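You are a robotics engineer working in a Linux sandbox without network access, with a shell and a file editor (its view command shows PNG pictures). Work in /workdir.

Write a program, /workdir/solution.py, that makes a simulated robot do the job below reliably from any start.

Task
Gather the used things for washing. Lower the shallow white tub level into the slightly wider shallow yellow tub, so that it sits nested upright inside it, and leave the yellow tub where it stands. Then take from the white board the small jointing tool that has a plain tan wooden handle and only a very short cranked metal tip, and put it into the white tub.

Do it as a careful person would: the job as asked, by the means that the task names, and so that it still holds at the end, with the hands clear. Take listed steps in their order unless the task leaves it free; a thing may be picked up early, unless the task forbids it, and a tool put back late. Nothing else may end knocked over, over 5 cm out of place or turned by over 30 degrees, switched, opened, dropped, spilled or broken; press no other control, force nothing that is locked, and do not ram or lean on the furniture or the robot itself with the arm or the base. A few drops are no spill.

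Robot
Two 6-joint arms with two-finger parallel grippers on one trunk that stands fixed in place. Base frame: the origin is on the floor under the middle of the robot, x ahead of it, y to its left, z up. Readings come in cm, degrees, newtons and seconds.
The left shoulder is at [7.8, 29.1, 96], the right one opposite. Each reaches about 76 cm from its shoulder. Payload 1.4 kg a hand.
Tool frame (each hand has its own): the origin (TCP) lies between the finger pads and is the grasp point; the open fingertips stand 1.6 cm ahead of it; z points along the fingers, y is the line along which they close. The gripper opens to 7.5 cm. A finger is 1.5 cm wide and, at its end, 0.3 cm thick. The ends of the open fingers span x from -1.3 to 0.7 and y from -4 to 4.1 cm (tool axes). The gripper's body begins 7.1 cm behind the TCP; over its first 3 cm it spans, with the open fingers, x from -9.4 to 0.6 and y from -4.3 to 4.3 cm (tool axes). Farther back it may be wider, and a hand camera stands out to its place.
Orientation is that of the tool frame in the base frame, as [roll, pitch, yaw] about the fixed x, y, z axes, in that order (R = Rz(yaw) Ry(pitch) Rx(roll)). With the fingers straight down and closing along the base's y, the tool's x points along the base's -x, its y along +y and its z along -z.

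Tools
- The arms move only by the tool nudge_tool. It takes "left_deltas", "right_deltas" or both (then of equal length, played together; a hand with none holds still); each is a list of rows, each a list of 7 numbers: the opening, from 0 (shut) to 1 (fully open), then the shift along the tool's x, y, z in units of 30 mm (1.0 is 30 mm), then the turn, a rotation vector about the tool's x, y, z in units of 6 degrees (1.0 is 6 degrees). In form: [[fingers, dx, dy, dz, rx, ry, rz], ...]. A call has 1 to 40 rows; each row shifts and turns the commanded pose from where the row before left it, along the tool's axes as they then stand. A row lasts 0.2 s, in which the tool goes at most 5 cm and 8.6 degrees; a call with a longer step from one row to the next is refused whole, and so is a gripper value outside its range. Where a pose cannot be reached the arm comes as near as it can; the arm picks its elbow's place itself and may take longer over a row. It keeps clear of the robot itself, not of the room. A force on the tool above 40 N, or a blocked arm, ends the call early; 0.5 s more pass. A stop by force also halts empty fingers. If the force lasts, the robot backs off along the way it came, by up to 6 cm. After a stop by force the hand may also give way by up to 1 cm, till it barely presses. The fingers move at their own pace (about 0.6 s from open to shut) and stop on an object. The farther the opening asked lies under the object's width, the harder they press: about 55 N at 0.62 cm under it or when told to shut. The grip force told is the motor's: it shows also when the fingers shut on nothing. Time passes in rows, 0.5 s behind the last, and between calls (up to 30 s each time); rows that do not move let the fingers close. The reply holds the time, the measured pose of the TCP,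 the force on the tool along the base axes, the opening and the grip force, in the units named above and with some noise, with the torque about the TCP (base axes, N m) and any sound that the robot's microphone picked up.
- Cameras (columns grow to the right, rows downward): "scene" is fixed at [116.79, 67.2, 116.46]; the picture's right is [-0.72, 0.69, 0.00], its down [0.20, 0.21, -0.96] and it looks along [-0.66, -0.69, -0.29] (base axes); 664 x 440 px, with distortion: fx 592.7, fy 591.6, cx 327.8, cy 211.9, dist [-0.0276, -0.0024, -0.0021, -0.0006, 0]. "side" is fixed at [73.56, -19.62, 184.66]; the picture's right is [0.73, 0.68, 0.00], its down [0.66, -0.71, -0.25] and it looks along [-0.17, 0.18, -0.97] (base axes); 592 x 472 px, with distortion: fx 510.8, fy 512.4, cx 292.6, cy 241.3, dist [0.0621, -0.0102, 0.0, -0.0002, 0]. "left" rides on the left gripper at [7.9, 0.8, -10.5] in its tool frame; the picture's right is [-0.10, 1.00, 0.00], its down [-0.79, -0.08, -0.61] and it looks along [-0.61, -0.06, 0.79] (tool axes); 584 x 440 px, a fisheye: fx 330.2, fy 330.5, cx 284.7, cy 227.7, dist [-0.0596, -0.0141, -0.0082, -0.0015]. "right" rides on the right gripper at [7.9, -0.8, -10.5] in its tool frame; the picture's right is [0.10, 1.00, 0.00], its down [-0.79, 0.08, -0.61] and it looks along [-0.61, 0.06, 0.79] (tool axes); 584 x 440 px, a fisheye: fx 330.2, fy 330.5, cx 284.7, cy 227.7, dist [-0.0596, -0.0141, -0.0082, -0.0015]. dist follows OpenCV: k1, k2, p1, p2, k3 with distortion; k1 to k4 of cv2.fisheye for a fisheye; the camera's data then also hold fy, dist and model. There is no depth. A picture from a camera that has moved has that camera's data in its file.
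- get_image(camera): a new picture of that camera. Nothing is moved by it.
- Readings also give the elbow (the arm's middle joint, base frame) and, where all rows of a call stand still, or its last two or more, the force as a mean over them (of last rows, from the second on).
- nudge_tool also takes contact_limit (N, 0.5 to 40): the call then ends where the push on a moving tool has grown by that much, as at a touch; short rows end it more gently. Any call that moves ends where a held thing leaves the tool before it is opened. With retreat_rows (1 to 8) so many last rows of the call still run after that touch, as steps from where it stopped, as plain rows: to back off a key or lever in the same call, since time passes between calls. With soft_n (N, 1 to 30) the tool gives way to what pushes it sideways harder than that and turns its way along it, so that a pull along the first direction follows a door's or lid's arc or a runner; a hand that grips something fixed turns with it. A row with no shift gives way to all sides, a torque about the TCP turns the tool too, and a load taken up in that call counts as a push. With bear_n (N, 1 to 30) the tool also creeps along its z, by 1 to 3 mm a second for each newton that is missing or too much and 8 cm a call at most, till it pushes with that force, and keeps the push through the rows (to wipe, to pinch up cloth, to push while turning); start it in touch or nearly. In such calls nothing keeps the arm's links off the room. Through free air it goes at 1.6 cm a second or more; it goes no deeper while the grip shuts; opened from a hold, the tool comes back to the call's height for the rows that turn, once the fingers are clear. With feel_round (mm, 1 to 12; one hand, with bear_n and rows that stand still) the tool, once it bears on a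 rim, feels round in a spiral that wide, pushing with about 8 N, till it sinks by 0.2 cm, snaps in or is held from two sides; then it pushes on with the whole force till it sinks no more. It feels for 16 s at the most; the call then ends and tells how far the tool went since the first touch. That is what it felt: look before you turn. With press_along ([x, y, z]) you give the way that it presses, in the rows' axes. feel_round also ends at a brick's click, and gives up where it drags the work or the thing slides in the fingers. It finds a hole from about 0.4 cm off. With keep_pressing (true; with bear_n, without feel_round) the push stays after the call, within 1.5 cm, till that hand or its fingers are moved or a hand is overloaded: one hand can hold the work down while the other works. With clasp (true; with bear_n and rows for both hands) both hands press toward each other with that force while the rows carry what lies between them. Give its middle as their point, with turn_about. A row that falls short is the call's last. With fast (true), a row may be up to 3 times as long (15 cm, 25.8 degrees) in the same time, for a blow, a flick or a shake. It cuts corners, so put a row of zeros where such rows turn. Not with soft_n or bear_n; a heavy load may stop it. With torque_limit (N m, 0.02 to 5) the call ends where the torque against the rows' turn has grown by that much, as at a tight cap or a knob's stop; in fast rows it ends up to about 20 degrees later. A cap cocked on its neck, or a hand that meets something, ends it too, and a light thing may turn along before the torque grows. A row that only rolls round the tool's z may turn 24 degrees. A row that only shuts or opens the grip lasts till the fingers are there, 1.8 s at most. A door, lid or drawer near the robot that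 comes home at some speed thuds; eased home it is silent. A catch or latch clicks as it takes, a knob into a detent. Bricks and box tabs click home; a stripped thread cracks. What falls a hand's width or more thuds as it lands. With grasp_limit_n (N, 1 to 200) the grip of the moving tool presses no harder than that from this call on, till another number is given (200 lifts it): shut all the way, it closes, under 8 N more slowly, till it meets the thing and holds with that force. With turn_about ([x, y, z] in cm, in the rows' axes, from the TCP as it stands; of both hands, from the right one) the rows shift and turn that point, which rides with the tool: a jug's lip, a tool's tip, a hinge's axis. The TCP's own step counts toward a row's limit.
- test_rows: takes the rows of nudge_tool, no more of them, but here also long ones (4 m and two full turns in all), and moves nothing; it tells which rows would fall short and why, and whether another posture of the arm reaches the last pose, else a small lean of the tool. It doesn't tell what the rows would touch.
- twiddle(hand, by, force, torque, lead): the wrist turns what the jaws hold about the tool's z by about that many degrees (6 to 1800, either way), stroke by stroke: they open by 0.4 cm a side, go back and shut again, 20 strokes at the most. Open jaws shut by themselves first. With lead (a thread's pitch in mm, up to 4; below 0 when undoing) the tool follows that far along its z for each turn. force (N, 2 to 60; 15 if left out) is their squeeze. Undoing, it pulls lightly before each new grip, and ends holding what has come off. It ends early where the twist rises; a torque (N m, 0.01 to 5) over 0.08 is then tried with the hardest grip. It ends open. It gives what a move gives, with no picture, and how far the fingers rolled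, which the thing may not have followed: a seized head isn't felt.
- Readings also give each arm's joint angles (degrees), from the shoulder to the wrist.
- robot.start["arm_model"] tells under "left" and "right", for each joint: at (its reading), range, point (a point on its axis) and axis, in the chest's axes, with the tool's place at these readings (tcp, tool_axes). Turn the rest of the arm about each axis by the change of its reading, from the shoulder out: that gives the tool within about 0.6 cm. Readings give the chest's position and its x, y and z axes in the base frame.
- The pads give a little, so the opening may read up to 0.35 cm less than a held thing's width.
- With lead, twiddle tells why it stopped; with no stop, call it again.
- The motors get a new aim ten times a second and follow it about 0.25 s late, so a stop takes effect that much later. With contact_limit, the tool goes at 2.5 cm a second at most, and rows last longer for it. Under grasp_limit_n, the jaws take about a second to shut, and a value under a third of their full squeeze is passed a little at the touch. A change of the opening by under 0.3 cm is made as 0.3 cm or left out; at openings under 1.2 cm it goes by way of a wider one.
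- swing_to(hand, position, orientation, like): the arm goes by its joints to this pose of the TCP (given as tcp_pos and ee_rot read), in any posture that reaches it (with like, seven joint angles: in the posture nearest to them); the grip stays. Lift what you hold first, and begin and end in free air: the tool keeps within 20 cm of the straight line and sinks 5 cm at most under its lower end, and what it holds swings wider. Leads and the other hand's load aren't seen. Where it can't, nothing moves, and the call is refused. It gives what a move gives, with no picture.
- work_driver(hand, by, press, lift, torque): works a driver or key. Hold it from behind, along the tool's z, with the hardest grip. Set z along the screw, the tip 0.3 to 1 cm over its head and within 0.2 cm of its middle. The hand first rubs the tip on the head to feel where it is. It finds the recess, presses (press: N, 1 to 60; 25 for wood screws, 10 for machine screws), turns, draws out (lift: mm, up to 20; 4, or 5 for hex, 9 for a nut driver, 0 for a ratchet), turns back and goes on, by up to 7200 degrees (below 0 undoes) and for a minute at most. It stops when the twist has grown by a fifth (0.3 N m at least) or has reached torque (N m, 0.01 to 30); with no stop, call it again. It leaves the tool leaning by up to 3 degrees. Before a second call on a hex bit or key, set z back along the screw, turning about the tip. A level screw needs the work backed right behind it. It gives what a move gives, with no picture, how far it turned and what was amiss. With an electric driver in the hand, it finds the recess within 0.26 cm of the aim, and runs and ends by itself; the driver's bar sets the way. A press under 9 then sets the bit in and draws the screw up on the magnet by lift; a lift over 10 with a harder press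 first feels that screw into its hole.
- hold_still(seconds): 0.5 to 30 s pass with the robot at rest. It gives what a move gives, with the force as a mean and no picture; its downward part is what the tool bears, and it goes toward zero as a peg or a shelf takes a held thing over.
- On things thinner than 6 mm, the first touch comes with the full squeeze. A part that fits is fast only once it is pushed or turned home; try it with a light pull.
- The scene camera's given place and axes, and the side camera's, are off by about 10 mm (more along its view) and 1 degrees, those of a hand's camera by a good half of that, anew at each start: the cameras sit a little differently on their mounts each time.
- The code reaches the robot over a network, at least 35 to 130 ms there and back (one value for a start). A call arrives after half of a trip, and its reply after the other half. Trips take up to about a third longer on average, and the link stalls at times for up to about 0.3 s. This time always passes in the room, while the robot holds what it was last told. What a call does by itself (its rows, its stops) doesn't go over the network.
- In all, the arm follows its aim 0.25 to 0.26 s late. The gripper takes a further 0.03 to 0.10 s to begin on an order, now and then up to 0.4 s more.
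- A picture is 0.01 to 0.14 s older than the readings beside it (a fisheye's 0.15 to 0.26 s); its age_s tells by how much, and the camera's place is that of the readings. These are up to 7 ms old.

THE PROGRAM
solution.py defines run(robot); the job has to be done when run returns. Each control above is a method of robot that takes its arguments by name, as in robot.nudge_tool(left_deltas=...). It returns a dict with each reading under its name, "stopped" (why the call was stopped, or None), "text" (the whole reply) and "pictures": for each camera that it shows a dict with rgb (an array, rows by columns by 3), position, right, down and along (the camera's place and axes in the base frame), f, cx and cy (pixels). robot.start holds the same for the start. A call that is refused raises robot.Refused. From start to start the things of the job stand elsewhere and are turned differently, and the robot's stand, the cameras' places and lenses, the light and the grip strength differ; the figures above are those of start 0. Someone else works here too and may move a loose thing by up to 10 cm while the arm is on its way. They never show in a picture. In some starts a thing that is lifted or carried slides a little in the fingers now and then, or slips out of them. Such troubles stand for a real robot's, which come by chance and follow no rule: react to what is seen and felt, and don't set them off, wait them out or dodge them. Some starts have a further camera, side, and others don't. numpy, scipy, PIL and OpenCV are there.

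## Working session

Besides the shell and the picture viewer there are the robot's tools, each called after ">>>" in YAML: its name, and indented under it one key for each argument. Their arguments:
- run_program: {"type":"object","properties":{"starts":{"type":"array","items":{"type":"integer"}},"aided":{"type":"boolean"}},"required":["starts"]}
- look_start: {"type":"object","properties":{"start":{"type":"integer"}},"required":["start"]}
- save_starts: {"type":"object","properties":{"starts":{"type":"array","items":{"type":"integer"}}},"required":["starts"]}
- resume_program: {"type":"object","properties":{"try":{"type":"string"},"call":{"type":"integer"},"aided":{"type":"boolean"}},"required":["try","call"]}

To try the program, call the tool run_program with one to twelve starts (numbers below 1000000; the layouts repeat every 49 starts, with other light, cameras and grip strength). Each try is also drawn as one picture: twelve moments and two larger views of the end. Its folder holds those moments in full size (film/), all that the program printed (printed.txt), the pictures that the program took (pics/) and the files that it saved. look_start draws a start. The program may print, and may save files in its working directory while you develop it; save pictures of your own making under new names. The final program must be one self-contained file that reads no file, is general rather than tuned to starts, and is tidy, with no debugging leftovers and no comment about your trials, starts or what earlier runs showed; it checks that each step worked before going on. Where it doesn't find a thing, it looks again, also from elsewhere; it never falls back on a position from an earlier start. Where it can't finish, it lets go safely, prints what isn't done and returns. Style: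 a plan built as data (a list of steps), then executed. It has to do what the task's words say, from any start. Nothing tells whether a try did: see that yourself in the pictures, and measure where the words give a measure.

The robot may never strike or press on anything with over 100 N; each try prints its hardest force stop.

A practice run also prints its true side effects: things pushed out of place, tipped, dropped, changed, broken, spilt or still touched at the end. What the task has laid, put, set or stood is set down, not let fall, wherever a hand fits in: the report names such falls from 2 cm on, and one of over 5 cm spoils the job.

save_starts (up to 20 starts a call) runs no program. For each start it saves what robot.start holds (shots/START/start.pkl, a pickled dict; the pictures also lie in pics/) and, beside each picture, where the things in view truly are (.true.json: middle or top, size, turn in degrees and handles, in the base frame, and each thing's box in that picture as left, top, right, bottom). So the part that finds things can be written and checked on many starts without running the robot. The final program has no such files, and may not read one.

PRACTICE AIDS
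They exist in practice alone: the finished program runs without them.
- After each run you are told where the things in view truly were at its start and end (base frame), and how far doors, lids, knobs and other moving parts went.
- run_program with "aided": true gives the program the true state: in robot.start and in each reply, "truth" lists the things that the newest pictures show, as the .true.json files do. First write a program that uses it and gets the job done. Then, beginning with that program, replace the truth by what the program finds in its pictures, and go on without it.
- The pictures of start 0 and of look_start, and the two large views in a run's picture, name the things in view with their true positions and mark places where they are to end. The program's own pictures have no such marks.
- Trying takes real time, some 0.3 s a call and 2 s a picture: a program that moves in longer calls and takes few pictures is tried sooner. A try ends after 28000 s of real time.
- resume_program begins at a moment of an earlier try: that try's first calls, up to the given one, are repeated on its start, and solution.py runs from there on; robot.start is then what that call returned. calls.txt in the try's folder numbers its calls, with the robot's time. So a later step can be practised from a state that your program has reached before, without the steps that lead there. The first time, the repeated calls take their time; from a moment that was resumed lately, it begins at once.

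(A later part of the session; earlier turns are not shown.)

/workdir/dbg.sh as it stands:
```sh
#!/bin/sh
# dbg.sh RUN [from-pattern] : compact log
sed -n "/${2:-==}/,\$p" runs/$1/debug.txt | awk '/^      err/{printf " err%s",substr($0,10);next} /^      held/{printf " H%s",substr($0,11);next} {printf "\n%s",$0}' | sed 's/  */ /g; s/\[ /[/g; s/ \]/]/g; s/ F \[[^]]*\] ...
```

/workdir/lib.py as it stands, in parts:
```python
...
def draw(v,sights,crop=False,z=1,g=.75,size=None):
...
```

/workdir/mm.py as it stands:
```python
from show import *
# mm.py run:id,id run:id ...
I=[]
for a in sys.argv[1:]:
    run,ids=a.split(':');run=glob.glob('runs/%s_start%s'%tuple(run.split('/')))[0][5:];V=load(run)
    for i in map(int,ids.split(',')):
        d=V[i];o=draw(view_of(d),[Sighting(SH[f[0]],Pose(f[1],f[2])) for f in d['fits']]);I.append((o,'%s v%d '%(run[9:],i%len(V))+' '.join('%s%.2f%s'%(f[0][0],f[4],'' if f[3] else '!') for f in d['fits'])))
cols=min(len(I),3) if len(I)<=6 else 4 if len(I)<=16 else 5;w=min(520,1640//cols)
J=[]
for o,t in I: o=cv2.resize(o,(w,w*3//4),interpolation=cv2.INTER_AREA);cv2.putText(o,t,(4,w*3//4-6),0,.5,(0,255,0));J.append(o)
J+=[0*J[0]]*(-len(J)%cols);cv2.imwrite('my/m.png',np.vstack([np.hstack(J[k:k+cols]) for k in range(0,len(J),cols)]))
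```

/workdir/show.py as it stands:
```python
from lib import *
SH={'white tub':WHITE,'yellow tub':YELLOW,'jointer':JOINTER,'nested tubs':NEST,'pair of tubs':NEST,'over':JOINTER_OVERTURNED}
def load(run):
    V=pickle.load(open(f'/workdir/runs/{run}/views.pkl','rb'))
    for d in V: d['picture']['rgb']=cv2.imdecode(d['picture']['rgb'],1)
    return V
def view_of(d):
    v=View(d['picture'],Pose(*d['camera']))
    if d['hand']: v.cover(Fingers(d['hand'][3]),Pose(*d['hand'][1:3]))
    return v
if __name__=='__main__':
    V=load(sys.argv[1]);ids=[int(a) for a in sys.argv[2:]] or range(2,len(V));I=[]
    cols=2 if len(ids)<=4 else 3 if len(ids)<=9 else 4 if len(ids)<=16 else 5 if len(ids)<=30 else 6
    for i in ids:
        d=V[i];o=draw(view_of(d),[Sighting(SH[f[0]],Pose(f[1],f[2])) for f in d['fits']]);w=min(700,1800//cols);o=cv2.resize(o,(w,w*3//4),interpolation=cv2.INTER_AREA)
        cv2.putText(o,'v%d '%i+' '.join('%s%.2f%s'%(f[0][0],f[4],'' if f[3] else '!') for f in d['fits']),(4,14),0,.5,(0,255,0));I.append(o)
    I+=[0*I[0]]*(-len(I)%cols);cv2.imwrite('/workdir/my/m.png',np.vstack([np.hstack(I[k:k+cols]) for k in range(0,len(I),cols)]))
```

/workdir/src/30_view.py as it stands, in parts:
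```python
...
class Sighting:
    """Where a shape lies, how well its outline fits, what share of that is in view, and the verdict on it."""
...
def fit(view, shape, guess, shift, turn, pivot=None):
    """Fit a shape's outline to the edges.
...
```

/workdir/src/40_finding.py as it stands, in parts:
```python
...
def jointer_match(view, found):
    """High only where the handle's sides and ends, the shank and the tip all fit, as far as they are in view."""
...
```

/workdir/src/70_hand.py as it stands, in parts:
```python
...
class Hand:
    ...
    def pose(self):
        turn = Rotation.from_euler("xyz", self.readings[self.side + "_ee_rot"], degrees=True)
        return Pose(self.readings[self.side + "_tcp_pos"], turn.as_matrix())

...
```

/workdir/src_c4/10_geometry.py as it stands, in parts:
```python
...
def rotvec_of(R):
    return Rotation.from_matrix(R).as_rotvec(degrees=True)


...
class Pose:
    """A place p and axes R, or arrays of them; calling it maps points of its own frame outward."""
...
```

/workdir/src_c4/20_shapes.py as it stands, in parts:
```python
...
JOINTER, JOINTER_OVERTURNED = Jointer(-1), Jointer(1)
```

>>> run_program:
  starts: [0,37,8,35,47,23]

```text
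start 0: the program ran to its end; ended at 478 s after 190 calls; force stops 0; side effects: none; picture: runs/020_start0/film.png
truly, at the start (base frame, cm): adhesive tub middle [79.0, 19.3, 79.4], turned 179.0 degrees; mortar tub middle [63.0, 4.7, 79.7], turned -143.0 degrees; short jointer middle [63.0, -32.3, 79.2], turned 22.0 degrees
truly, at the end (base frame, cm): adhesive tub middle [63.0, 4.8, 80.7], turned 151.0 degrees; mortar tub middle [63.0, 4.9, 79.7], turned -141.0 degrees; short jointer middle [63.3, 7.1, 82.6], turned 124.0 degrees; pointing jointer middle [67.4, -43.4, 79.2], turned -8.0 degrees
truly, parts that move: safety drawer slides from 0 (shut) to 330 (open) mm: 0 at the start, 0 to 0 on the way, 0 at the end; fixings drawer slides from 0 (shut) to 330 (open) mm: 0 at the start, 0 to 0 on the way, 0 at the end
Setback in 'lay it into the white tub': the arm can't reach that far
Setback in 'lay it into the white tub': the arm can't reach that far
Done: the tubs are nested and the jointer lies in the white one.
cpu 175 views 67

start 37: the program ran to its end; ended at 200 s after 91 calls; force stops 0; side effects: none; picture: runs/020_start37/film.png
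truly, at the start (base frame, cm): adhesive tub middle [82.2, 34.2, 79.4], turned -62.0 degrees; mortar tub middle [62.1, 9.1, 79.7], turned 140.0 degrees; short jointer middle [63.0, -32.3, 79.2], turned 22.0 degrees; pointing jointer middle [67.8, -42.6, 79.2], turned -14.0 degrees; flat jointer middle [79.8, -29.4, 79.3], turned -39.0 degrees; tan rag middle [70.7, -9.0, 76.5], its own corners [[78.9, -4.2, 76.9], [64.7, -7.3, 76.3], [66.3, -17.1, 76.7], [69.2, -3.0, 76.3]], 62% lying open; tongue trowel middle [80.0, -39.9, 79.9], turned 14.0 degrees; finishing trowel middle [72.1, -59.2, 80.3], turned -166.0 degrees
truly, at the end (base frame, cm): adhesive tub middle [62.5, 9.5, 80.7], turned -133.0 degrees; mortar tub middle [62.5, 9.6, 79.7], turned 140.0 degrees; short jointer middle [64.8, 9.6, 82.8], turned 51.0 degrees; pointing jointer middle [67.8, -42.6, 79.2], turned -14.0 degrees
truly, parts that move: safety drawer slides from 0 (shut) to 330 (open) mm: 0 at the start, 0 to 0 on the way, 0 at the end; fixings drawer slides from 0 (shut) to 330 (open) mm: 0 at the start, 0 to 0 on the way, 0 at the end
Done: the tubs are nested and the jointer lies in the white one.
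cpu 63 views 34

start 8: the program ran to its end; ended at 252 s after 107 calls; force stops 0; side effects: none; picture: runs/020_start8/film.png
truly, at the start (base frame, cm): adhesive tub middle [81.7, 30.9, 79.4], turned -158.0 degrees; mortar tub middle [60.5, 22.0, 79.7], turned -123.0 degrees; short jointer middle [59.5, -28.8, 79.2], turned 22.0 degrees; pointing jointer middle [64.3, -39.1, 79.2], turned -14.0 degrees; flat jointer middle [76.3, -25.9, 79.3], turned -39.0 degrees; tongue trowel middle [76.4, -36.3, 79.9], turned 14.0 degrees; tan rag middle [67.2, -5.4, 76.5], its own corners [[75.3, -0.7, 76.9], [61.1, -3.8, 76.3], [62.8, -13.5, 76.7], [65.6, 0.5, 76.3]], 62% lying open; finishing trowel middle [68.6, -55.6, 80.3], turned -166.0 degrees
truly, at the end (base frame, cm): adhesive tub middle [60.6, 22.3, 80.7], turned 121.0 degrees; mortar tub middle [60.6, 22.4, 79.7], turned -123.0 degrees; short jointer middle [59.5, -28.8, 79.2], turned 22.0 degrees; pointing jointer middle [64.3, -39.1, 79.2], turned -14.0 degrees
truly, parts that move: safety drawer slides from 0 (shut) to 330 (open) mm: 0 at the start, 0 to 0 on the way, 0 at the end; fixings drawer slides from 0 (shut) to 330 (open) mm: 0 at the start, 0 to 0 on the way, 0 at the end
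Setback in 'pick up the jointer': the jointer isn't in sight where it was
Setback in 'pick up the jointer': the jointer isn't in sight where it was
Setback in 'pick up the jointer': the jointer isn't in sight where it was
Setback in 'pick up the jointer': the jointer isn't in sight where it was
Not done: find the jointer; pick up the jointer; lay it into the white tub; see that it lies in the tub
cpu 109 views 42

start 35: the program ran to its end; ended at 232 s after 105 calls; force stops 0; side effects: none; picture: runs/020_start35/film.png
truly, at the start (base frame, cm): adhesive tub middle [81.5, 28.1, 79.4], turned -117.0 degrees; mortar tub middle [51.8, 8.2, 79.7], turned 122.0 degrees; short jointer middle [55.9, -32.3, 79.2], turned 22.0 degrees
truly, at the end (base frame, cm): adhesive tub middle [51.5, 8.1, 80.7], turned -91.0 degrees; mortar tub middle [51.4, 8.0, 79.7], turned 121.0 degrees; short jointer middle [53.7, 8.5, 82.6], turned 50.0 degrees; pointing jointer middle [60.7, -42.6, 79.2], turned -14.0 degrees
truly, parts that move: safety drawer slides from 0 (shut) to 330 (open) mm: 0 at the start, 0 to 0 on the way, 0 at the end; fixings drawer slides from 0 (shut) to 330 (open) mm: 0 at the start, 0 to 0 on the way, 0 at the end
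Setback in 'draw the white tub within easy reach': the white tub isn't in sight where it was
Setback in 'pick up the white tub': the arm can't reach that far
Done: the tubs are nested and the jointer lies in the white one.
cpu 76 views 41

start 47: the program ran to its end; ended at 279 s after 119 calls; force stops 0; side effects: none; picture: runs/020_start47/film.png
truly, at the start (base frame, cm): adhesive tub middle [73.5, 32.6, 79.4], turned -104.0 degrees; mortar tub middle [53.2, 4.0, 79.7], turned 144.0 degrees; short jointer middle [63.0, -32.3, 79.2], turned 22.0 degrees
truly, at the end (base frame, cm): adhesive tub middle [53.0, 4.5, 80.7], turned -160.0 degrees; mortar tub middle [53.1, 4.6, 79.7], turned 147.0 degrees; short jointer middle [55.3, 4.6, 82.8], turned 49.0 degrees; pointing jointer middle [67.8, -42.6, 79.2], turned -14.0 degrees
truly, parts that move: safety drawer slides from 0 (shut) to 330 (open) mm: 0 at the start, 0 to 0 on the way, 0 at the end; fixings drawer slides from 0 (shut) to 330 (open) mm: 0 at the start, 0 to 0 on the way, 0 at the end
Setback in 'pick up the jointer': the jointer has moved
Setback in 'lay it into the white tub': the pair of tubs isn't in sight where it was
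Done: the tubs are nested and the jointer lies in the white one.
cpu 113 views 48

start 23: the program ran to its end; ended at 396 s after 119 calls; force stops 0; side effects: none; picture: runs/020_start23/film.png
truly, at the start (base frame, cm): adhesive tub middle [48.6, 24.2, 79.4], turned 132.0 degrees; mortar tub middle [39.5, -18.9, 79.7], turned 166.0 degrees; short jointer middle [77.4, -23.3, 79.2], turned 67.0 degrees
truly, at the end (base frame, cm): adhesive tub middle [39.3, -19.0, 80.7], turned 63.0 degrees; mortar tub middle [39.2, -19.0, 79.7], turned 165.0 degrees; short jointer middle [81.2, -21.5, 79.2], turned 67.0 degrees
truly, parts that move: safety drawer slides from 0 (shut) to 330 (open) mm: 0 at the start, 0 to 0 on the way, 0 at the end; fixings drawer slides from 0 (shut) to 330 (open) mm: 0 at the start, 0 to 0 on the way, 0 at the end
Setback in 'pick up the jointer': the jointer has moved
Setback in 'pick up the jointer': the arm can't reach that far
Setback in 'pick up the jointer': the jointer isn't in sight where it was
Setback in 'pick up the jointer': the arm can't reach that far
Not done: find the jointer; pick up the jointer; lay it into the white tub; see that it lies in the tub
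cpu 182 views 47
```

```bash
cd /workdir && cat > sb.sh <<'E'
#!/bin/sh
# sb.sh RUN [lines before] [max setbacks]
./dbg.sh $1 "==" 150 | grep -B${2:-7} -m${3:-3} SETBACK | sed 's/ g [0-9.]*//; s/ of [0-9]* / /; s/ like//'
E
chmod +x sb.sh; for s in 0 8 35 47; do echo "### $s"; ./sb.sh 020_start$s 7 2; done; echo "### 23"; ./sb.sh 020_start23 9 4
```

```text
### 0
 v26 jointer OK 0.63 sc 0.66 seen 0.66 [60.9 -30.1 82.9] [-2 0 17] mot 0.068 H [0.2 -0 0.4] [1 -153 -0]
== lay it into the white tub
 plan 0.4 [39.3 30.1 -3.4 0.9 0.7]
 #75 t164 r n20 [57.9 2 89.3] w 2.46 err [-0.1 0 -0.7] 1.6 m 9.1 76
 v27 jointer OK 0.51 sc 0.56 seen 0.67 [58.1 2.1 89] [8 -27 37] mot 0.057 H [0.2 -0 0.4] [1 -152 -0]
 v27 pair of tubs OK 0.54 sc 0.61 seen 0.61 [74.6 9.6 84.9] [-9 5 -0] col 1.13
 #77 t169 r n17 [65 5.7 89.8] w 2.46 the arm can't reach that far ['right hand out of reach, approached as far as the arm can: row 7 (row 7: th
SETBACK the arm can't reach that far
--
 #107 t232 r n2 [64.9 -31.1 80.3] w 2.3 
 v35 jointer OK 0.60 sc 0.63 seen 0.76 [61.9 -32.7 79.4] [-6 2 16] mot 0.020 H [3.5 -0 0.2] [7 -156 38]
 #109 t235 r n3 [63.6 -31.6 80.6] w 2.3 err [-0.2 -0.5 -3.7] 2.6 m 0.4 26
 v36 jointer OK 0.65 sc 0.67 seen 0.74 [60.7 -33.2 79.6] [-6 2 17] mot 0.024 H [3.5 -0 0.4] [6 -159 38]
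== lay it into the white tub
 plan 5.3 [117.7 39.7 -42.2 2.2 3.5]
 #111 t238 r n33 [58.3 -32.1 93.4] w 2.3 the arm can't reach that far ["right hand out of reach, approached as far as the arm can: row 8 (row 8
SETBACK the arm can't reach that far
### 8
 plan 2.7 [9.7 19.2 -28.7 0.8 101.9 45.6 -14.3 0.7 2.3]
 plan 31.8 [3 38.2 -38 1 -16.6 25 43.3 1.6 1.1]
 #62 t134 r n8 [53.7 -25.1 89.4] w 7.51 err [-0 0 -1] 0.7 m 5.9 37
 v25 jointer OK 0.62 sc 0.64 seen 1.00 [57.3 -26.9 79.5] [-2 3 16] mot 0.015
 #64 t140 r n8 [59.5 -23.9 83] w 3.6 err [0 0.1 -0.1] 0.4 m 2.4 38
 v26 jointer NO 0.31 sc 0.60 seen 0.91 [58.5 -26.8 79.3] [-5 6 13] mot 0.015
 v26 jointer NO 0.31 sc 0.50 seen 0.88 [71.2 -30.7 78.8] [7 -6 134] mot 0.002
SETBACK the jointer isn't in sight where it was
--
 #77 t173 r n2 [60.4 -24.2 82.3] w 3.91 the arm can't reach that far ["right hand out of reach, approached as far as the arm can: row 1 (row 1: 
 v31 jointer OK 0.55 sc 0.65 seen 0.87 [57.8 -26.7 79.7] [-5 5 15] mot 0.018
 #79 t176 r n2 [60 -24.2 82.2] w 3.91 err [-0.4 0 -1] 0.8 m 0.8 28
 #80 t177 r n1 [60.7 -24.1 83.6] w 3.91 err [0.3 0.1 0.5] 0.6 m 0.8 28
 #81 t178 r n1 [60.3 -24.1 82.8] w 3.91 err [-0.1 0 -0.3] 0.3 m 0.8 28
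 v32 jointer NO 0.37 sc 0.61 seen 0.88 [58.4 -26.8 79.4] [-7 7 14] mot 0.015
 v32 jointer NO 0.31 sc 0.45 seen 0.80 [73.1 -30.1 80.8] [-6 -2 134] mot 0.014
SETBACK the jointer isn't in sight where it was
### 35
 #9 t24 l n9 [67.8 29.1 89.2] w 7.51 err [0.3 -0.2 0.2] 0.5 m 10.0 65
 v6 white tub OK 0.44 sc 0.51 seen 0.88 [81.4 28 82.2] [-0 -1 -0] col 1.18
 #11 t29 l n9 [75.5 23.8 84.7] w 6.19 err [-0.1 -0.1 -0.5] 0.6 m 2.2 46
 #12 t30 l n2 [75.5 23.9 84.8] w 6.19 err [-0.1 0.1 -0.3] 0.3 m 2.2 46
 #13 t31 l n1 [75.5 23.8 85] w 6.19 err [-0.1 -0.1 -0.2] 0.3 m 2.2 46
 v7 white tub NO 0.43 sc 0.43 seen 0.86 [81.5 28 82.6] [-1 -1 -0] col 1.14
 v7 white tub NO 0.37 sc 0.44 seen 0.57 [73.5 18.4 80.6] [10 11 0] col 1.12
SETBACK the white tub isn't in sight where it was
--
 #36 t80 l n9 [64.1 25.6 87.6] w 2.52 err [-0.1 -0.3 -0.2] 0.2 m 14.2 66
== pick up the white tub
 plan 3921.3 [-0.1 52 20 -37.6 38.9]
 plan 0.1 [0.6 29.5 0.1 9.6 -25.6]
 #37 t84 l n14 [59.8 30.8 92.5] w 7.51 err [0 -0.3 0.5] 1.4 m 6.8 53
 v15 white tub OK 0.61 sc 0.68 seen 1.00 [70 29.7 82.6] [-1 -0 -0] col 1.30
 #39 t89 l n13 [66.7 35.4 86.7] w 4.49 the arm can't reach that far ['left hand out of reach, approached as far as the arm can: row 10 (row 10: 
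SETBACK the arm can't reach that far
### 47
== pick up the jointer
 plan 0.3 [6.4 25.5 3.1 0.3 21.7 29.4 -7.5 0.9 0.7]
 plan 164.1 [3 44 -38 0.7 8.8 25 37.4 3.4 2.1]
 #41 t92 r n6 [54.5 -31.9 90.2] w 7.5 err [0 0.2 -0.5] 0.8 m 6.4 40
 v18 jointer OK 0.64 sc 0.65 seen 1.00 [61.1 -30.6 79.9] [-1 0 15] mot 0.009
 #43 t98 r n9 [60.9 -30.9 84] w 5.4 err [0.2 -0.1 0] 0.2 m 3.1 42
 v19 jointer OK 0.58 sc 0.61 seen 0.83 [63.7 -31.8 79.6] [0 -1 16] mot 0.016
SETBACK the jointer has moved
--
 #77 t171 r n2 [53.4 5.9 90.6] w 2.46 err [-0.1 0 -0.2] 0.5 m 12.3 74
 v33 jointer OK 0.58 sc 0.63 seen 0.73 [53.1 5.7 89.6] [11 -31 33] mot 0.043 H [1.1 -0.1 0.1] [-0 -150 2]
 v33 pair of tubs OK 0.65 sc 0.65 seen 0.53 [52.8 5.1 84.7] [5 -4 -0] col 1.16
 #79 t173 r n2 [53 6.2 90.5] w 2.46 err [0.1 0 0.1] 0.2 m 13.4 68
 v34 jointer OK 0.65 sc 0.63 seen 0.73 [52.8 5.9 89.5] [9 -35 33] mot 0.040 H [1.1 -0.1 0.1] [0 -150 2]
 v34 pair of tubs NO 0.46 sc 0.46 seen 0.55 [53.7 5.1 84.6] [7 -3 -0] col 1.12
 v34 pair of tubs NO 0.43 sc 0.50 seen 0.58 [62.8 -0.5 85.5] [4 7 0] col 1.39
SETBACK the pair of tubs isn't in sight where it was
### 23
== pick up the jointer
 plan 3.6 [5.9 35 -38 0.5 6.4 26.9 25.3 1.7 0.5]
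 plan 1817.5 [10 25.4 -38 -0.1 82.3 47.4 -18.9 1 2.6]
 #39 t103 r n13 [68.5 -30 87] w 7.5 err [0.2 0.3 -0.2] 0.4 m 5.6 52
 v16 jointer OK 0.68 sc 0.69 seen 1.00 [74.3 -23.4 77.2] [4 4 60] mot 0.009
 #41 t110 r n9 [71.1 -23.4 80] w 3.6 err [-0.5 -0 -1] 1.3 m 3.0 51
 #42 t112 r n3 [71.8 -23.4 80.8] w 3.6 err [0.2 -0 -0.3] 0.4 m 3.0 51
 #43 t113 r n1 [71.6 -23.3 81.2] w 3.6 err [0.1 0 0.2] 0.3 m 3.0 51
 v17 jointer OK 0.55 sc 0.55 seen 0.98 [78.7 -21.6 77.2] [5 5 61] mot 0.011
SETBACK the jointer has moved
--
 #53 t152 l n14 [30.5 36.4 101.9] w 7.5 err [0.4 -0 -0.1] 0.8 m 12.1 8
 #54 t155 r n6 [63.5 -22.2 90.7] w 7.5 err [-0.2 -0 -0.1] 0.9 m 2.6 46
 v21 jointer OK 0.59 sc 0.59 seen 1.00 [78 -21.6 76.8] [5 5 61] mot 0.010
== pick up the jointer
 plan 10.8 [3.9 35.6 -38 0.7 14.4 25 39.3 2 0.5]
 plan 2871.4 [10 20.2 -38 -0.3 64.6 31.8 -4.1 0.8 -0.2]
 #56 t163 r n13 [71.2 -29.9 87.2] w 7.5 err [0.1 0.3 0] 0.3 m 2.5 48
 v22 jointer OK 0.55 sc 0.60 seen 1.00 [78.4 -21.7 77.4] [4 5 61] mot 0.008
 #58 t169 r n9 [74 -24.6 80.5] w 3.6 the arm can't reach that far ['right hand out of reach, approached as far as the arm can: row 8 (row 8: the
SETBACK the arm can't reach that far
--
 #73 t229 l n14 [30.6 36.5 102] w 7.5 err [0.5 0 0] 0.7 m 12.1 8
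 #74 t233 r n14 [64 -11 90.1] w 7.5 err [-0.2 -0.2 -0.2] 0.8 m 2.5 48
 v29 jointer OK 0.58 sc 0.56 seen 1.00 [78.6 -22.3 76.3] [8 1 71] mot 0.010
== pick up the jointer
 plan 15.6 [3.8 35.6 -38 0.5 21.9 25 39 1.9 0.5]
 plan 2726.7 [10 39.5 -38 -0.3 87.1 39.5 -21.6 0.5 0.4]
 #76 t241 r n13 [72.4 -32.4 83.1] w 7.5 err [-0.7 0.2 -2.9] 3.4 m 0.3 24
 v30 jointer NO 0.38 sc 0.46 seen 1.00 [82.6 -14.6 74.4] [-2 -6 -85] mot 0.015
 v30 jointer NO 0.23 sc 0.34 seen 1.00 [79.7 -21.2 77.2] [2 10 75] mot 0.014
SETBACK the jointer isn't in sight where it was
--
 plan 13.4 [3.3 36.1 -38 0.9 32 25 38.5 1.9 0.1]
 plan 2539.3 [8.4 18.2 -38 -0.5 31.3 47.6 6.7 1.7 0.7]
 #111 t380 r n6 [71.2 -29.9 87.3] w 7.5 err [-0.1 -0.2 -0.7] 0.7 m 2.4 47
 v45 jointer OK 0.56 sc 0.61 seen 1.00 [78.3 -21.4 77.3] [4 4 61] mot 0.008
 #113 t386 r n9 [74 -23.6 79.7] w 3.6 err [-0.3 0.1 -1.5] 1.2 m 0.5 27
 #114 t387 r n2 [74.6 -23.7 82.2] w 3.6 err [0.3 -0.1 1] 1.5 m 0.5 27
 #115 t388 r n1 [74.2 -23.6 80.8] w 3.6 err [-0.1 0.1 -0.4] 0.7 m 0.5 27
 v46 jointer OK 0.57 sc 0.62 seen 0.95 [79.6 -21.4 77] [3 5 61] mot 0.012
 #117 t390 r n2 [74.1 -23.7 79.8] w 3.6 the arm can't reach that far ['right hand out of reach, approached as far as the arm can: row 1 (row 1: 
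SETBACK the arm can't reach that far
```

```bash
cd /workdir && python mm.py 020/0:27 020/8:26,32 020/35:6,7 020/47:34 020/23:17,30,46; grep -h "out of reach" runs/020_start35/debug.txt runs/020_start23/debug.txt runs/020_start0/debug.txt | cut -c60-420 | head -8
```

```text
, 1.0] the arm can't reach that far ['left hand out of reach, approached as far as the arm can: row 10 (row 10: the arm is stretched; short by 0.3 cm and 1.0 degrees)']
 0.4] the arm can't reach that far ['left hand out of reach, approached as far as the arm can: row 2 (row 2: the arm is stretched; short by 0.8 cm and 0.0 degrees)']
, -3.1] the arm can't reach that far ['right hand out of reach, approached as far as the arm can: row 8 (row 8: the arm is stretched; short by 0.6 cm and 0.0 degrees)']
.9, -0.4] the arm can't reach that far ['right hand out of reach, approached as far as the arm can: row 1 (row 1: the arm is stretched; short by 0.5 cm and 0.0 degrees)']
.6, 0.4] the arm can't reach that far ['right hand out of reach, approached as far as the arm can: row 7 (row 7: the arm is stretched; short by 0.6 cm and 0.0 degrees)']
.7, 1.4] the arm can't reach that far ['right hand out of reach, approached as far as the arm can: row 2 (row 2: the arm is stretched; short by 1.7 cm and 0.0 degrees)']
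.3, 7.2] the arm can't reach that far ['right hand out of reach, approached as far as the arm can: row 3 (row 3: the arm is stretched; short by 0.9 cm and 2.0 degrees)']
2.0, 7.3] the arm can't reach that far ['right hand out of reach, approached as far as the arm can: row 1 (row 1: the arm is stretched; short by 0.6 cm and 1.0 degrees)']
```

View /workdir/my/m.png

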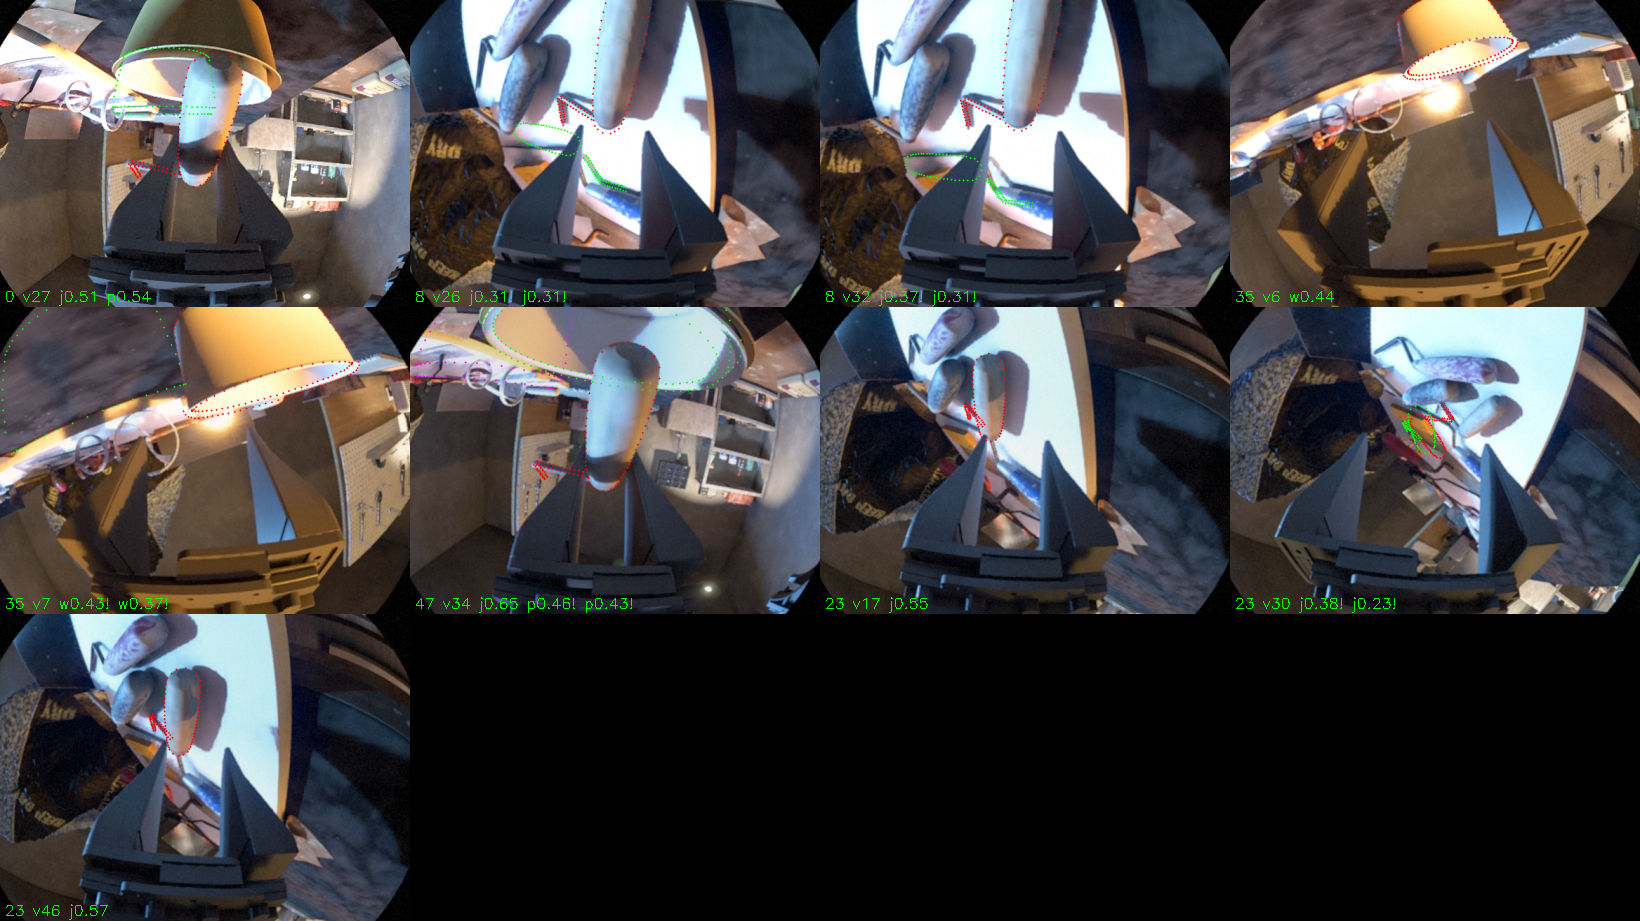

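```bash
cd /workdir && ./dbg.sh 020_start35 "== draw" 120 | grep -v plan | sed -n '19,45p' | sed 's/ g [0-9.]*//; s/ of [0-9]* / /; s/ like//'; echo; ./dbg.sh 020_start0 "== lay" 120 | sed -n '8,50p' | sed 's/ g [0-9.]*//; s/ of [0-9]* / /; s/ like//'
```

```text
 #21 t52 l n10 [64.7 27.1 93.3] w 7.51 err [-0 0.1 -0.2] 0.7 m 2.6 46
 v11 white tub OK 0.65 sc 0.72 seen 1.00 [81.2 28 82.4] [-1 0 0] col 1.17
== draw the white tub within easy reach
 #23 t57 l n8 [67 29.2 89.2] w 7.51 err [-0.1 -0.2 -0.2] 0.1 m 9.8 67
 v12 white tub OK 0.50 sc 0.57 seen 0.93 [81.4 28.1 82.2] [-1 -1 -0] col 1.15
 #25 t62 l n9 [75.1 24.2 84.5] w 6.19 err [-0.2 -0.2 -0.6] 0.7 m 2.7 49
 #26 t63 l n3 [75.3 24.5 85.1] w 6.19 err [0 0.1 -0.1] 0.3 m 2.7 49
 v13 white tub OK 0.44 sc 0.44 seen 0.87 [81.5 28.2 82.6] [-2 -1 -0] col 1.15
 #28 t66 l n5 [75.7 25 82.1] w 6.19 err [0 0 -0.1] 0.3 m 2.5 47
 v14 white tub OK 0.86 sc 0.86 seen 0.97 [81.6 28.3 82.5] [-1 0 -0] col 0.74
 #30 t68 l n2 [76.3 25.2 83] w 0.54 
 #31 t72 l n10 [65.7 25 83.4] w 0.54 err [-0.6 -0.2 -0.5] 2.2 m 12.6 63
 #32 t73 l n3 [66.3 25.1 83.3] w 0.54 err [0 -0.1 0.3] 0.6 m 12.6 62
 #33 t74 l n1 [66.4 25.1 83.3] w 0.54 err [0.2 -0.1 0.3] 0.4 m 12.6 62
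 #34 t75 l n1 [66.4 25.1 83.3] w 0.54 err [0.2 -0.1 0.3] 0.7 m 12.6 62
 #35 t77 l n2 [66.3 25.1 83.2] w 2.52 
 #36 t80 l n9 [64.1 25.6 87.6] w 2.52 err [-0.1 -0.3 -0.2] 0.2 m 14.2 66
== pick up the white tub
 #37 t84 l n14 [59.8 30.8 92.5] w 7.51 err [0 -0.3 0.5] 1.4 m 6.8 53
 v15 white tub OK 0.61 sc 0.68 seen 1.00 [70 29.7 82.6] [-1 -0 -0] col 1.30
 #39 t89 l n13 [66.7 35.4 86.7] w 4.49 the arm can't reach that far ['left hand out of reach, approached as far as
SETBACK the arm can't reach that far
 #40 t90 l n3 [66.2 35.8 88.1] w 4.49 the arm can't reach that far ['left hand out of reach, approached as far as 
== clear the view
 #41 t94 l n13 [30.2 36.5 101.9] w 4.49 err [0.1 0.1 -0.1] 0.6 m 12.1 8
== find the tubs
 v16 yellow tub OK 0.71 sc 0.78 seen 1.00 [52.1 8.1 87.7] [-10 -1 -0] col 0.76

SETBACK the arm can't reach that far
 #78 t170 r n31 [64.9 5.6 91.5] w 2.46 the arm can't reach that far ['right hand out of reach, approached as far 
 #80 t181 r n48 [61.2 -30 79.8] w 2.46 err [0 0.1 -0.2] 0.3 m 4.8 54
 #81 t183 r n3 [61.4 -30.1 80.3] w 2.46 err [0.2 0.1 0.3] 0.2 m 4.8 54
 #82 t184 r n1 [61.2 -30.1 79.8] w 2.46 err [-0 0 -0.2] 0.2 m 4.8 54
 #83 t186 r n2 [61.2 -30.2 79.8] w 3.97 
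 #84 t189 r n7 [60.3 -30.2 85.8] w 3.97 err [0.2 0.2 0.3] 0.3 m 4.6 47
 #85 t190 r n3 [60.2 -30.1 89.5] w 3.97 err [-0 0 0.4] 0.6 m 3.5 40
== find the jointer
 #86 t193 r n8 [47.4 -30.2 96.2] w 3.97 err [0.4 -0.1 0.2] 0.5 m 6.2 20
 v28 jointer OK 0.69 sc 0.74 seen 0.99 [60.8 -30 79.3] [-2 1 17] mot 0.009
 plan 0.1 [16.2 25.8 0.6]
 plan 2.7 [43.8 33.8 -0.6]
 #88 t202 r n6 [54.7 -29.5 91.4] w 7.46 err [-0.4 -0.3 0.5] 0.4 m 3.1 25
 v29 jointer OK 0.66 sc 0.69 seen 1.00 [60.8 -30 79.5] [-2 2 17] mot 0.012
== pick up the jointer
 plan 10.4 [10 19.9 -29.1 0.6 125.5 33.6 -45.5 3.1 2.9]
 plan 173.6 [3 43.4 -38 0.4 -16.3 25 49.2 1.7 -0.3]
 #90 t209 r n8 [57.6 -28.1 90.5] w 7.46 err [0.2 0.2 -0] 0.4 m 4.9 41
 v30 jointer OK 0.68 sc 0.68 seen 1.00 [60.8 -30 79.7] [-3 3 16] mot 0.014
 #92 t216 r n9 [62.8 -26.7 83] w 3.58 err [-0.4 0.2 -0.3] 0.3 m 0.5 28
 #93 t217 r n1 [63.3 -26.8 83.3] w 3.58 err [0.1 0.1 0] 0.1 m 0.5 28
 v31 jointer OK 0.63 sc 0.68 seen 0.87 [61 -30 79.6] [-3 2 16] mot 0.017
 #95 t220 r n5 [64.6 -28.4 80.8] w 3.58 err [0.5 0.2 0.5] 2.7 m 0.6 30
 #96 t221 r n2 [64.6 -28.6 81] w 3.58 err [0.6 -0 0.7] 1.3 m 0.6 30
 #97 t222 r n2 [64.4 -28.6 80.9] w 3.58 err [0.4 0 0.6] 1.3 m 0.6 30
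 v32 jointer OK 0.58 sc 0.62 seen 0.86 [61.9 -31.7 79.5] [-6 3 16] mot 0.021
 #99 t225 r n3 [64.6 -29.5 80.8] w 3.58 the arm can't reach that far ['right hand out of reach, approached as far 
 #100 t225 r n2 [64.6 -29.6 80.8] w 3.58 the arm can't reach that far ['right hand out of reach, approached as far
 #101 t226 r n2 [64.7 -29.8 80.8] w 3.58 the arm can't reach that far ['right hand out of reach, approached as far
 v33 jointer OK 0.56 sc 0.63 seen 0.84 [62.2 -32.7 79.4] [-4 3 15] mot 0.021
 #103 t228 r n2 [64.7 -30.3 80.5] w 3.58 the arm can't reach that far ['right hand out of reach, approached as far
 #104 t229 r n2 [64.7 -30.4 80.5] w 3.58 the arm can't reach that far ['right hand out of reach, approached as far
 #105 t230 r n2 [64.7 -30.5 80.4] w 3.55 the arm can't reach that far ['right hand out of reach, approached as far
 v34 jointer OK 0.59 sc 0.62 seen 0.80 [62 -32.9 79.4] [-6 3 16] mot 0.021
 #107 t232 r n2 [64.9 -31.1 80.3] w 2.3 
 v35 jointer OK 0.60 sc 0.63 seen 0.76 [61.9 -32.7 79.4] [-6 2 16] mot 0.020 H [3.5 -0 0.2] [7 -156 38]
 #109 t235 r n3 [63.6 -31.6 80.6] w 2.3 err [-0.2 -0.5 -3.7] 2.6 m 0.4 26
 v36 jointer OK 0.65 sc 0.67 seen 0.74 [60.7 -33.2 79.6] [-6 2 17] mot 0.024 H [3.5 -0 0.4] [6 -159 38]
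== lay it into the white tub
 plan 5.3 [117.7 39.7 -42.2 2.2 3.5]
 #111 t238 r n33 [58.3 -32.1 93.4] w 2.3 the arm can't reach that far ["right hand out of reach, approached as fa
SETBACK the arm can't reach that far
```

```bash
cd /workdir && cat show.py | head -30; cat > r1.py <<'E'
from show import *
np.set_printoptions(precision=1,suppress=True,linewidth=170)
V=load('020_start8');I=[]
for a,b in ((25,26),(31,32)):
    f=V[a]['fits'][0];last=Sighting(JOINTER,Pose(f[1],f[2]));v=view_of(V[b])
    S=[last]
    for sh,t in (((.3,.3,.3),1.5),((.6,.5,.3),2.5),((1.5,1.25,.75),3.75)):
        g=fit(v,JOINTER,last.pose,sh,t);print(g.middle,rotvec_of(g.pose.R),'%.2f %.2f'%(g.score,jointer_match(v,g)));S.append(g)
    I+=[draw(v,S[:2],crop=True,size=520),draw(v,S[2:],crop=True,size=520)]
H=max(i.shape[0] for i in I);cv2.imwrite('my/m.png',np.hstack([np.pad(i,((0,H-i.shape[0]),(0,4),(0,0))) for i in I]))
E
python r1.py
```

```text
from lib import *
SH={'white tub':WHITE,'yellow tub':YELLOW,'jointer':JOINTER,'nested tubs':NEST,'pair of tubs':NEST,'over':JOINTER_OVERTURNED}
def load(run):
    V=pickle.load(open(f'/workdir/runs/{run}/views.pkl','rb'))
    for d in V: d['picture']['rgb']=cv2.imdecode(d['picture']['rgb'],1)
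    return V
def view_of(d):
    v=View(d['picture'],Pose(*d['camera']))
    if d['hand']: v.cover(Fingers(d['hand'][3]),Pose(*d['hand'][1:3]))
    return v
if __name__=='__main__':
    V=load(sys.argv[1]);ids=[int(a) for a in sys.argv[2:]] or range(2,len(V));I=[]
    cols=2 if len(ids)<=4 else 3 if len(ids)<=9 else 4 if len(ids)<=16 else 5 if len(ids)<=30 else 6
    for i in ids:
        d=V[i];o=draw(view_of(d),[Sighting(SH[f[0]],Pose(f[1],f[2])) for f in d['fits']]);w=min(700,1800//cols);o=cv2.resize(o,(w,w*3//4),interpolation=cv2.INTER_AREA)
        cv2.putText(o,'v%d '%i+' '.join('%s%.2f%s'%(f[0][0],f[4],'' if f[3] else '!') for f in d['fits']),(4,14),0,.5,(0,255,0));I.append(o)
    I+=[0*I[0]]*(-len(I)%cols);cv2.imwrite('/workdir/my/m.png',np.vstack([np.hstack(I[k:k+cols]) for k in range(0,len(I),cols)]))
[ 57.6 -27.   79.4] [-2.1  2.5 15. ] 0.63 0.56
[ 58.5 -26.8  79.3] [-5.6  6.7 13.1] 0.61 0.30
[ 58.5 -26.8  79.3] [-5.4  6.4 13.2] 0.60 0.31
[ 57.7 -26.9  79.5] [-4.2  4.3 14.8] 0.66 0.56
[ 58.3 -26.8  79.4] [-5.6  5.8 14.4] 0.63 0.36
[ 58.4 -26.8  79.4] [-7.2  7.  14.1] 0.61 0.37
```

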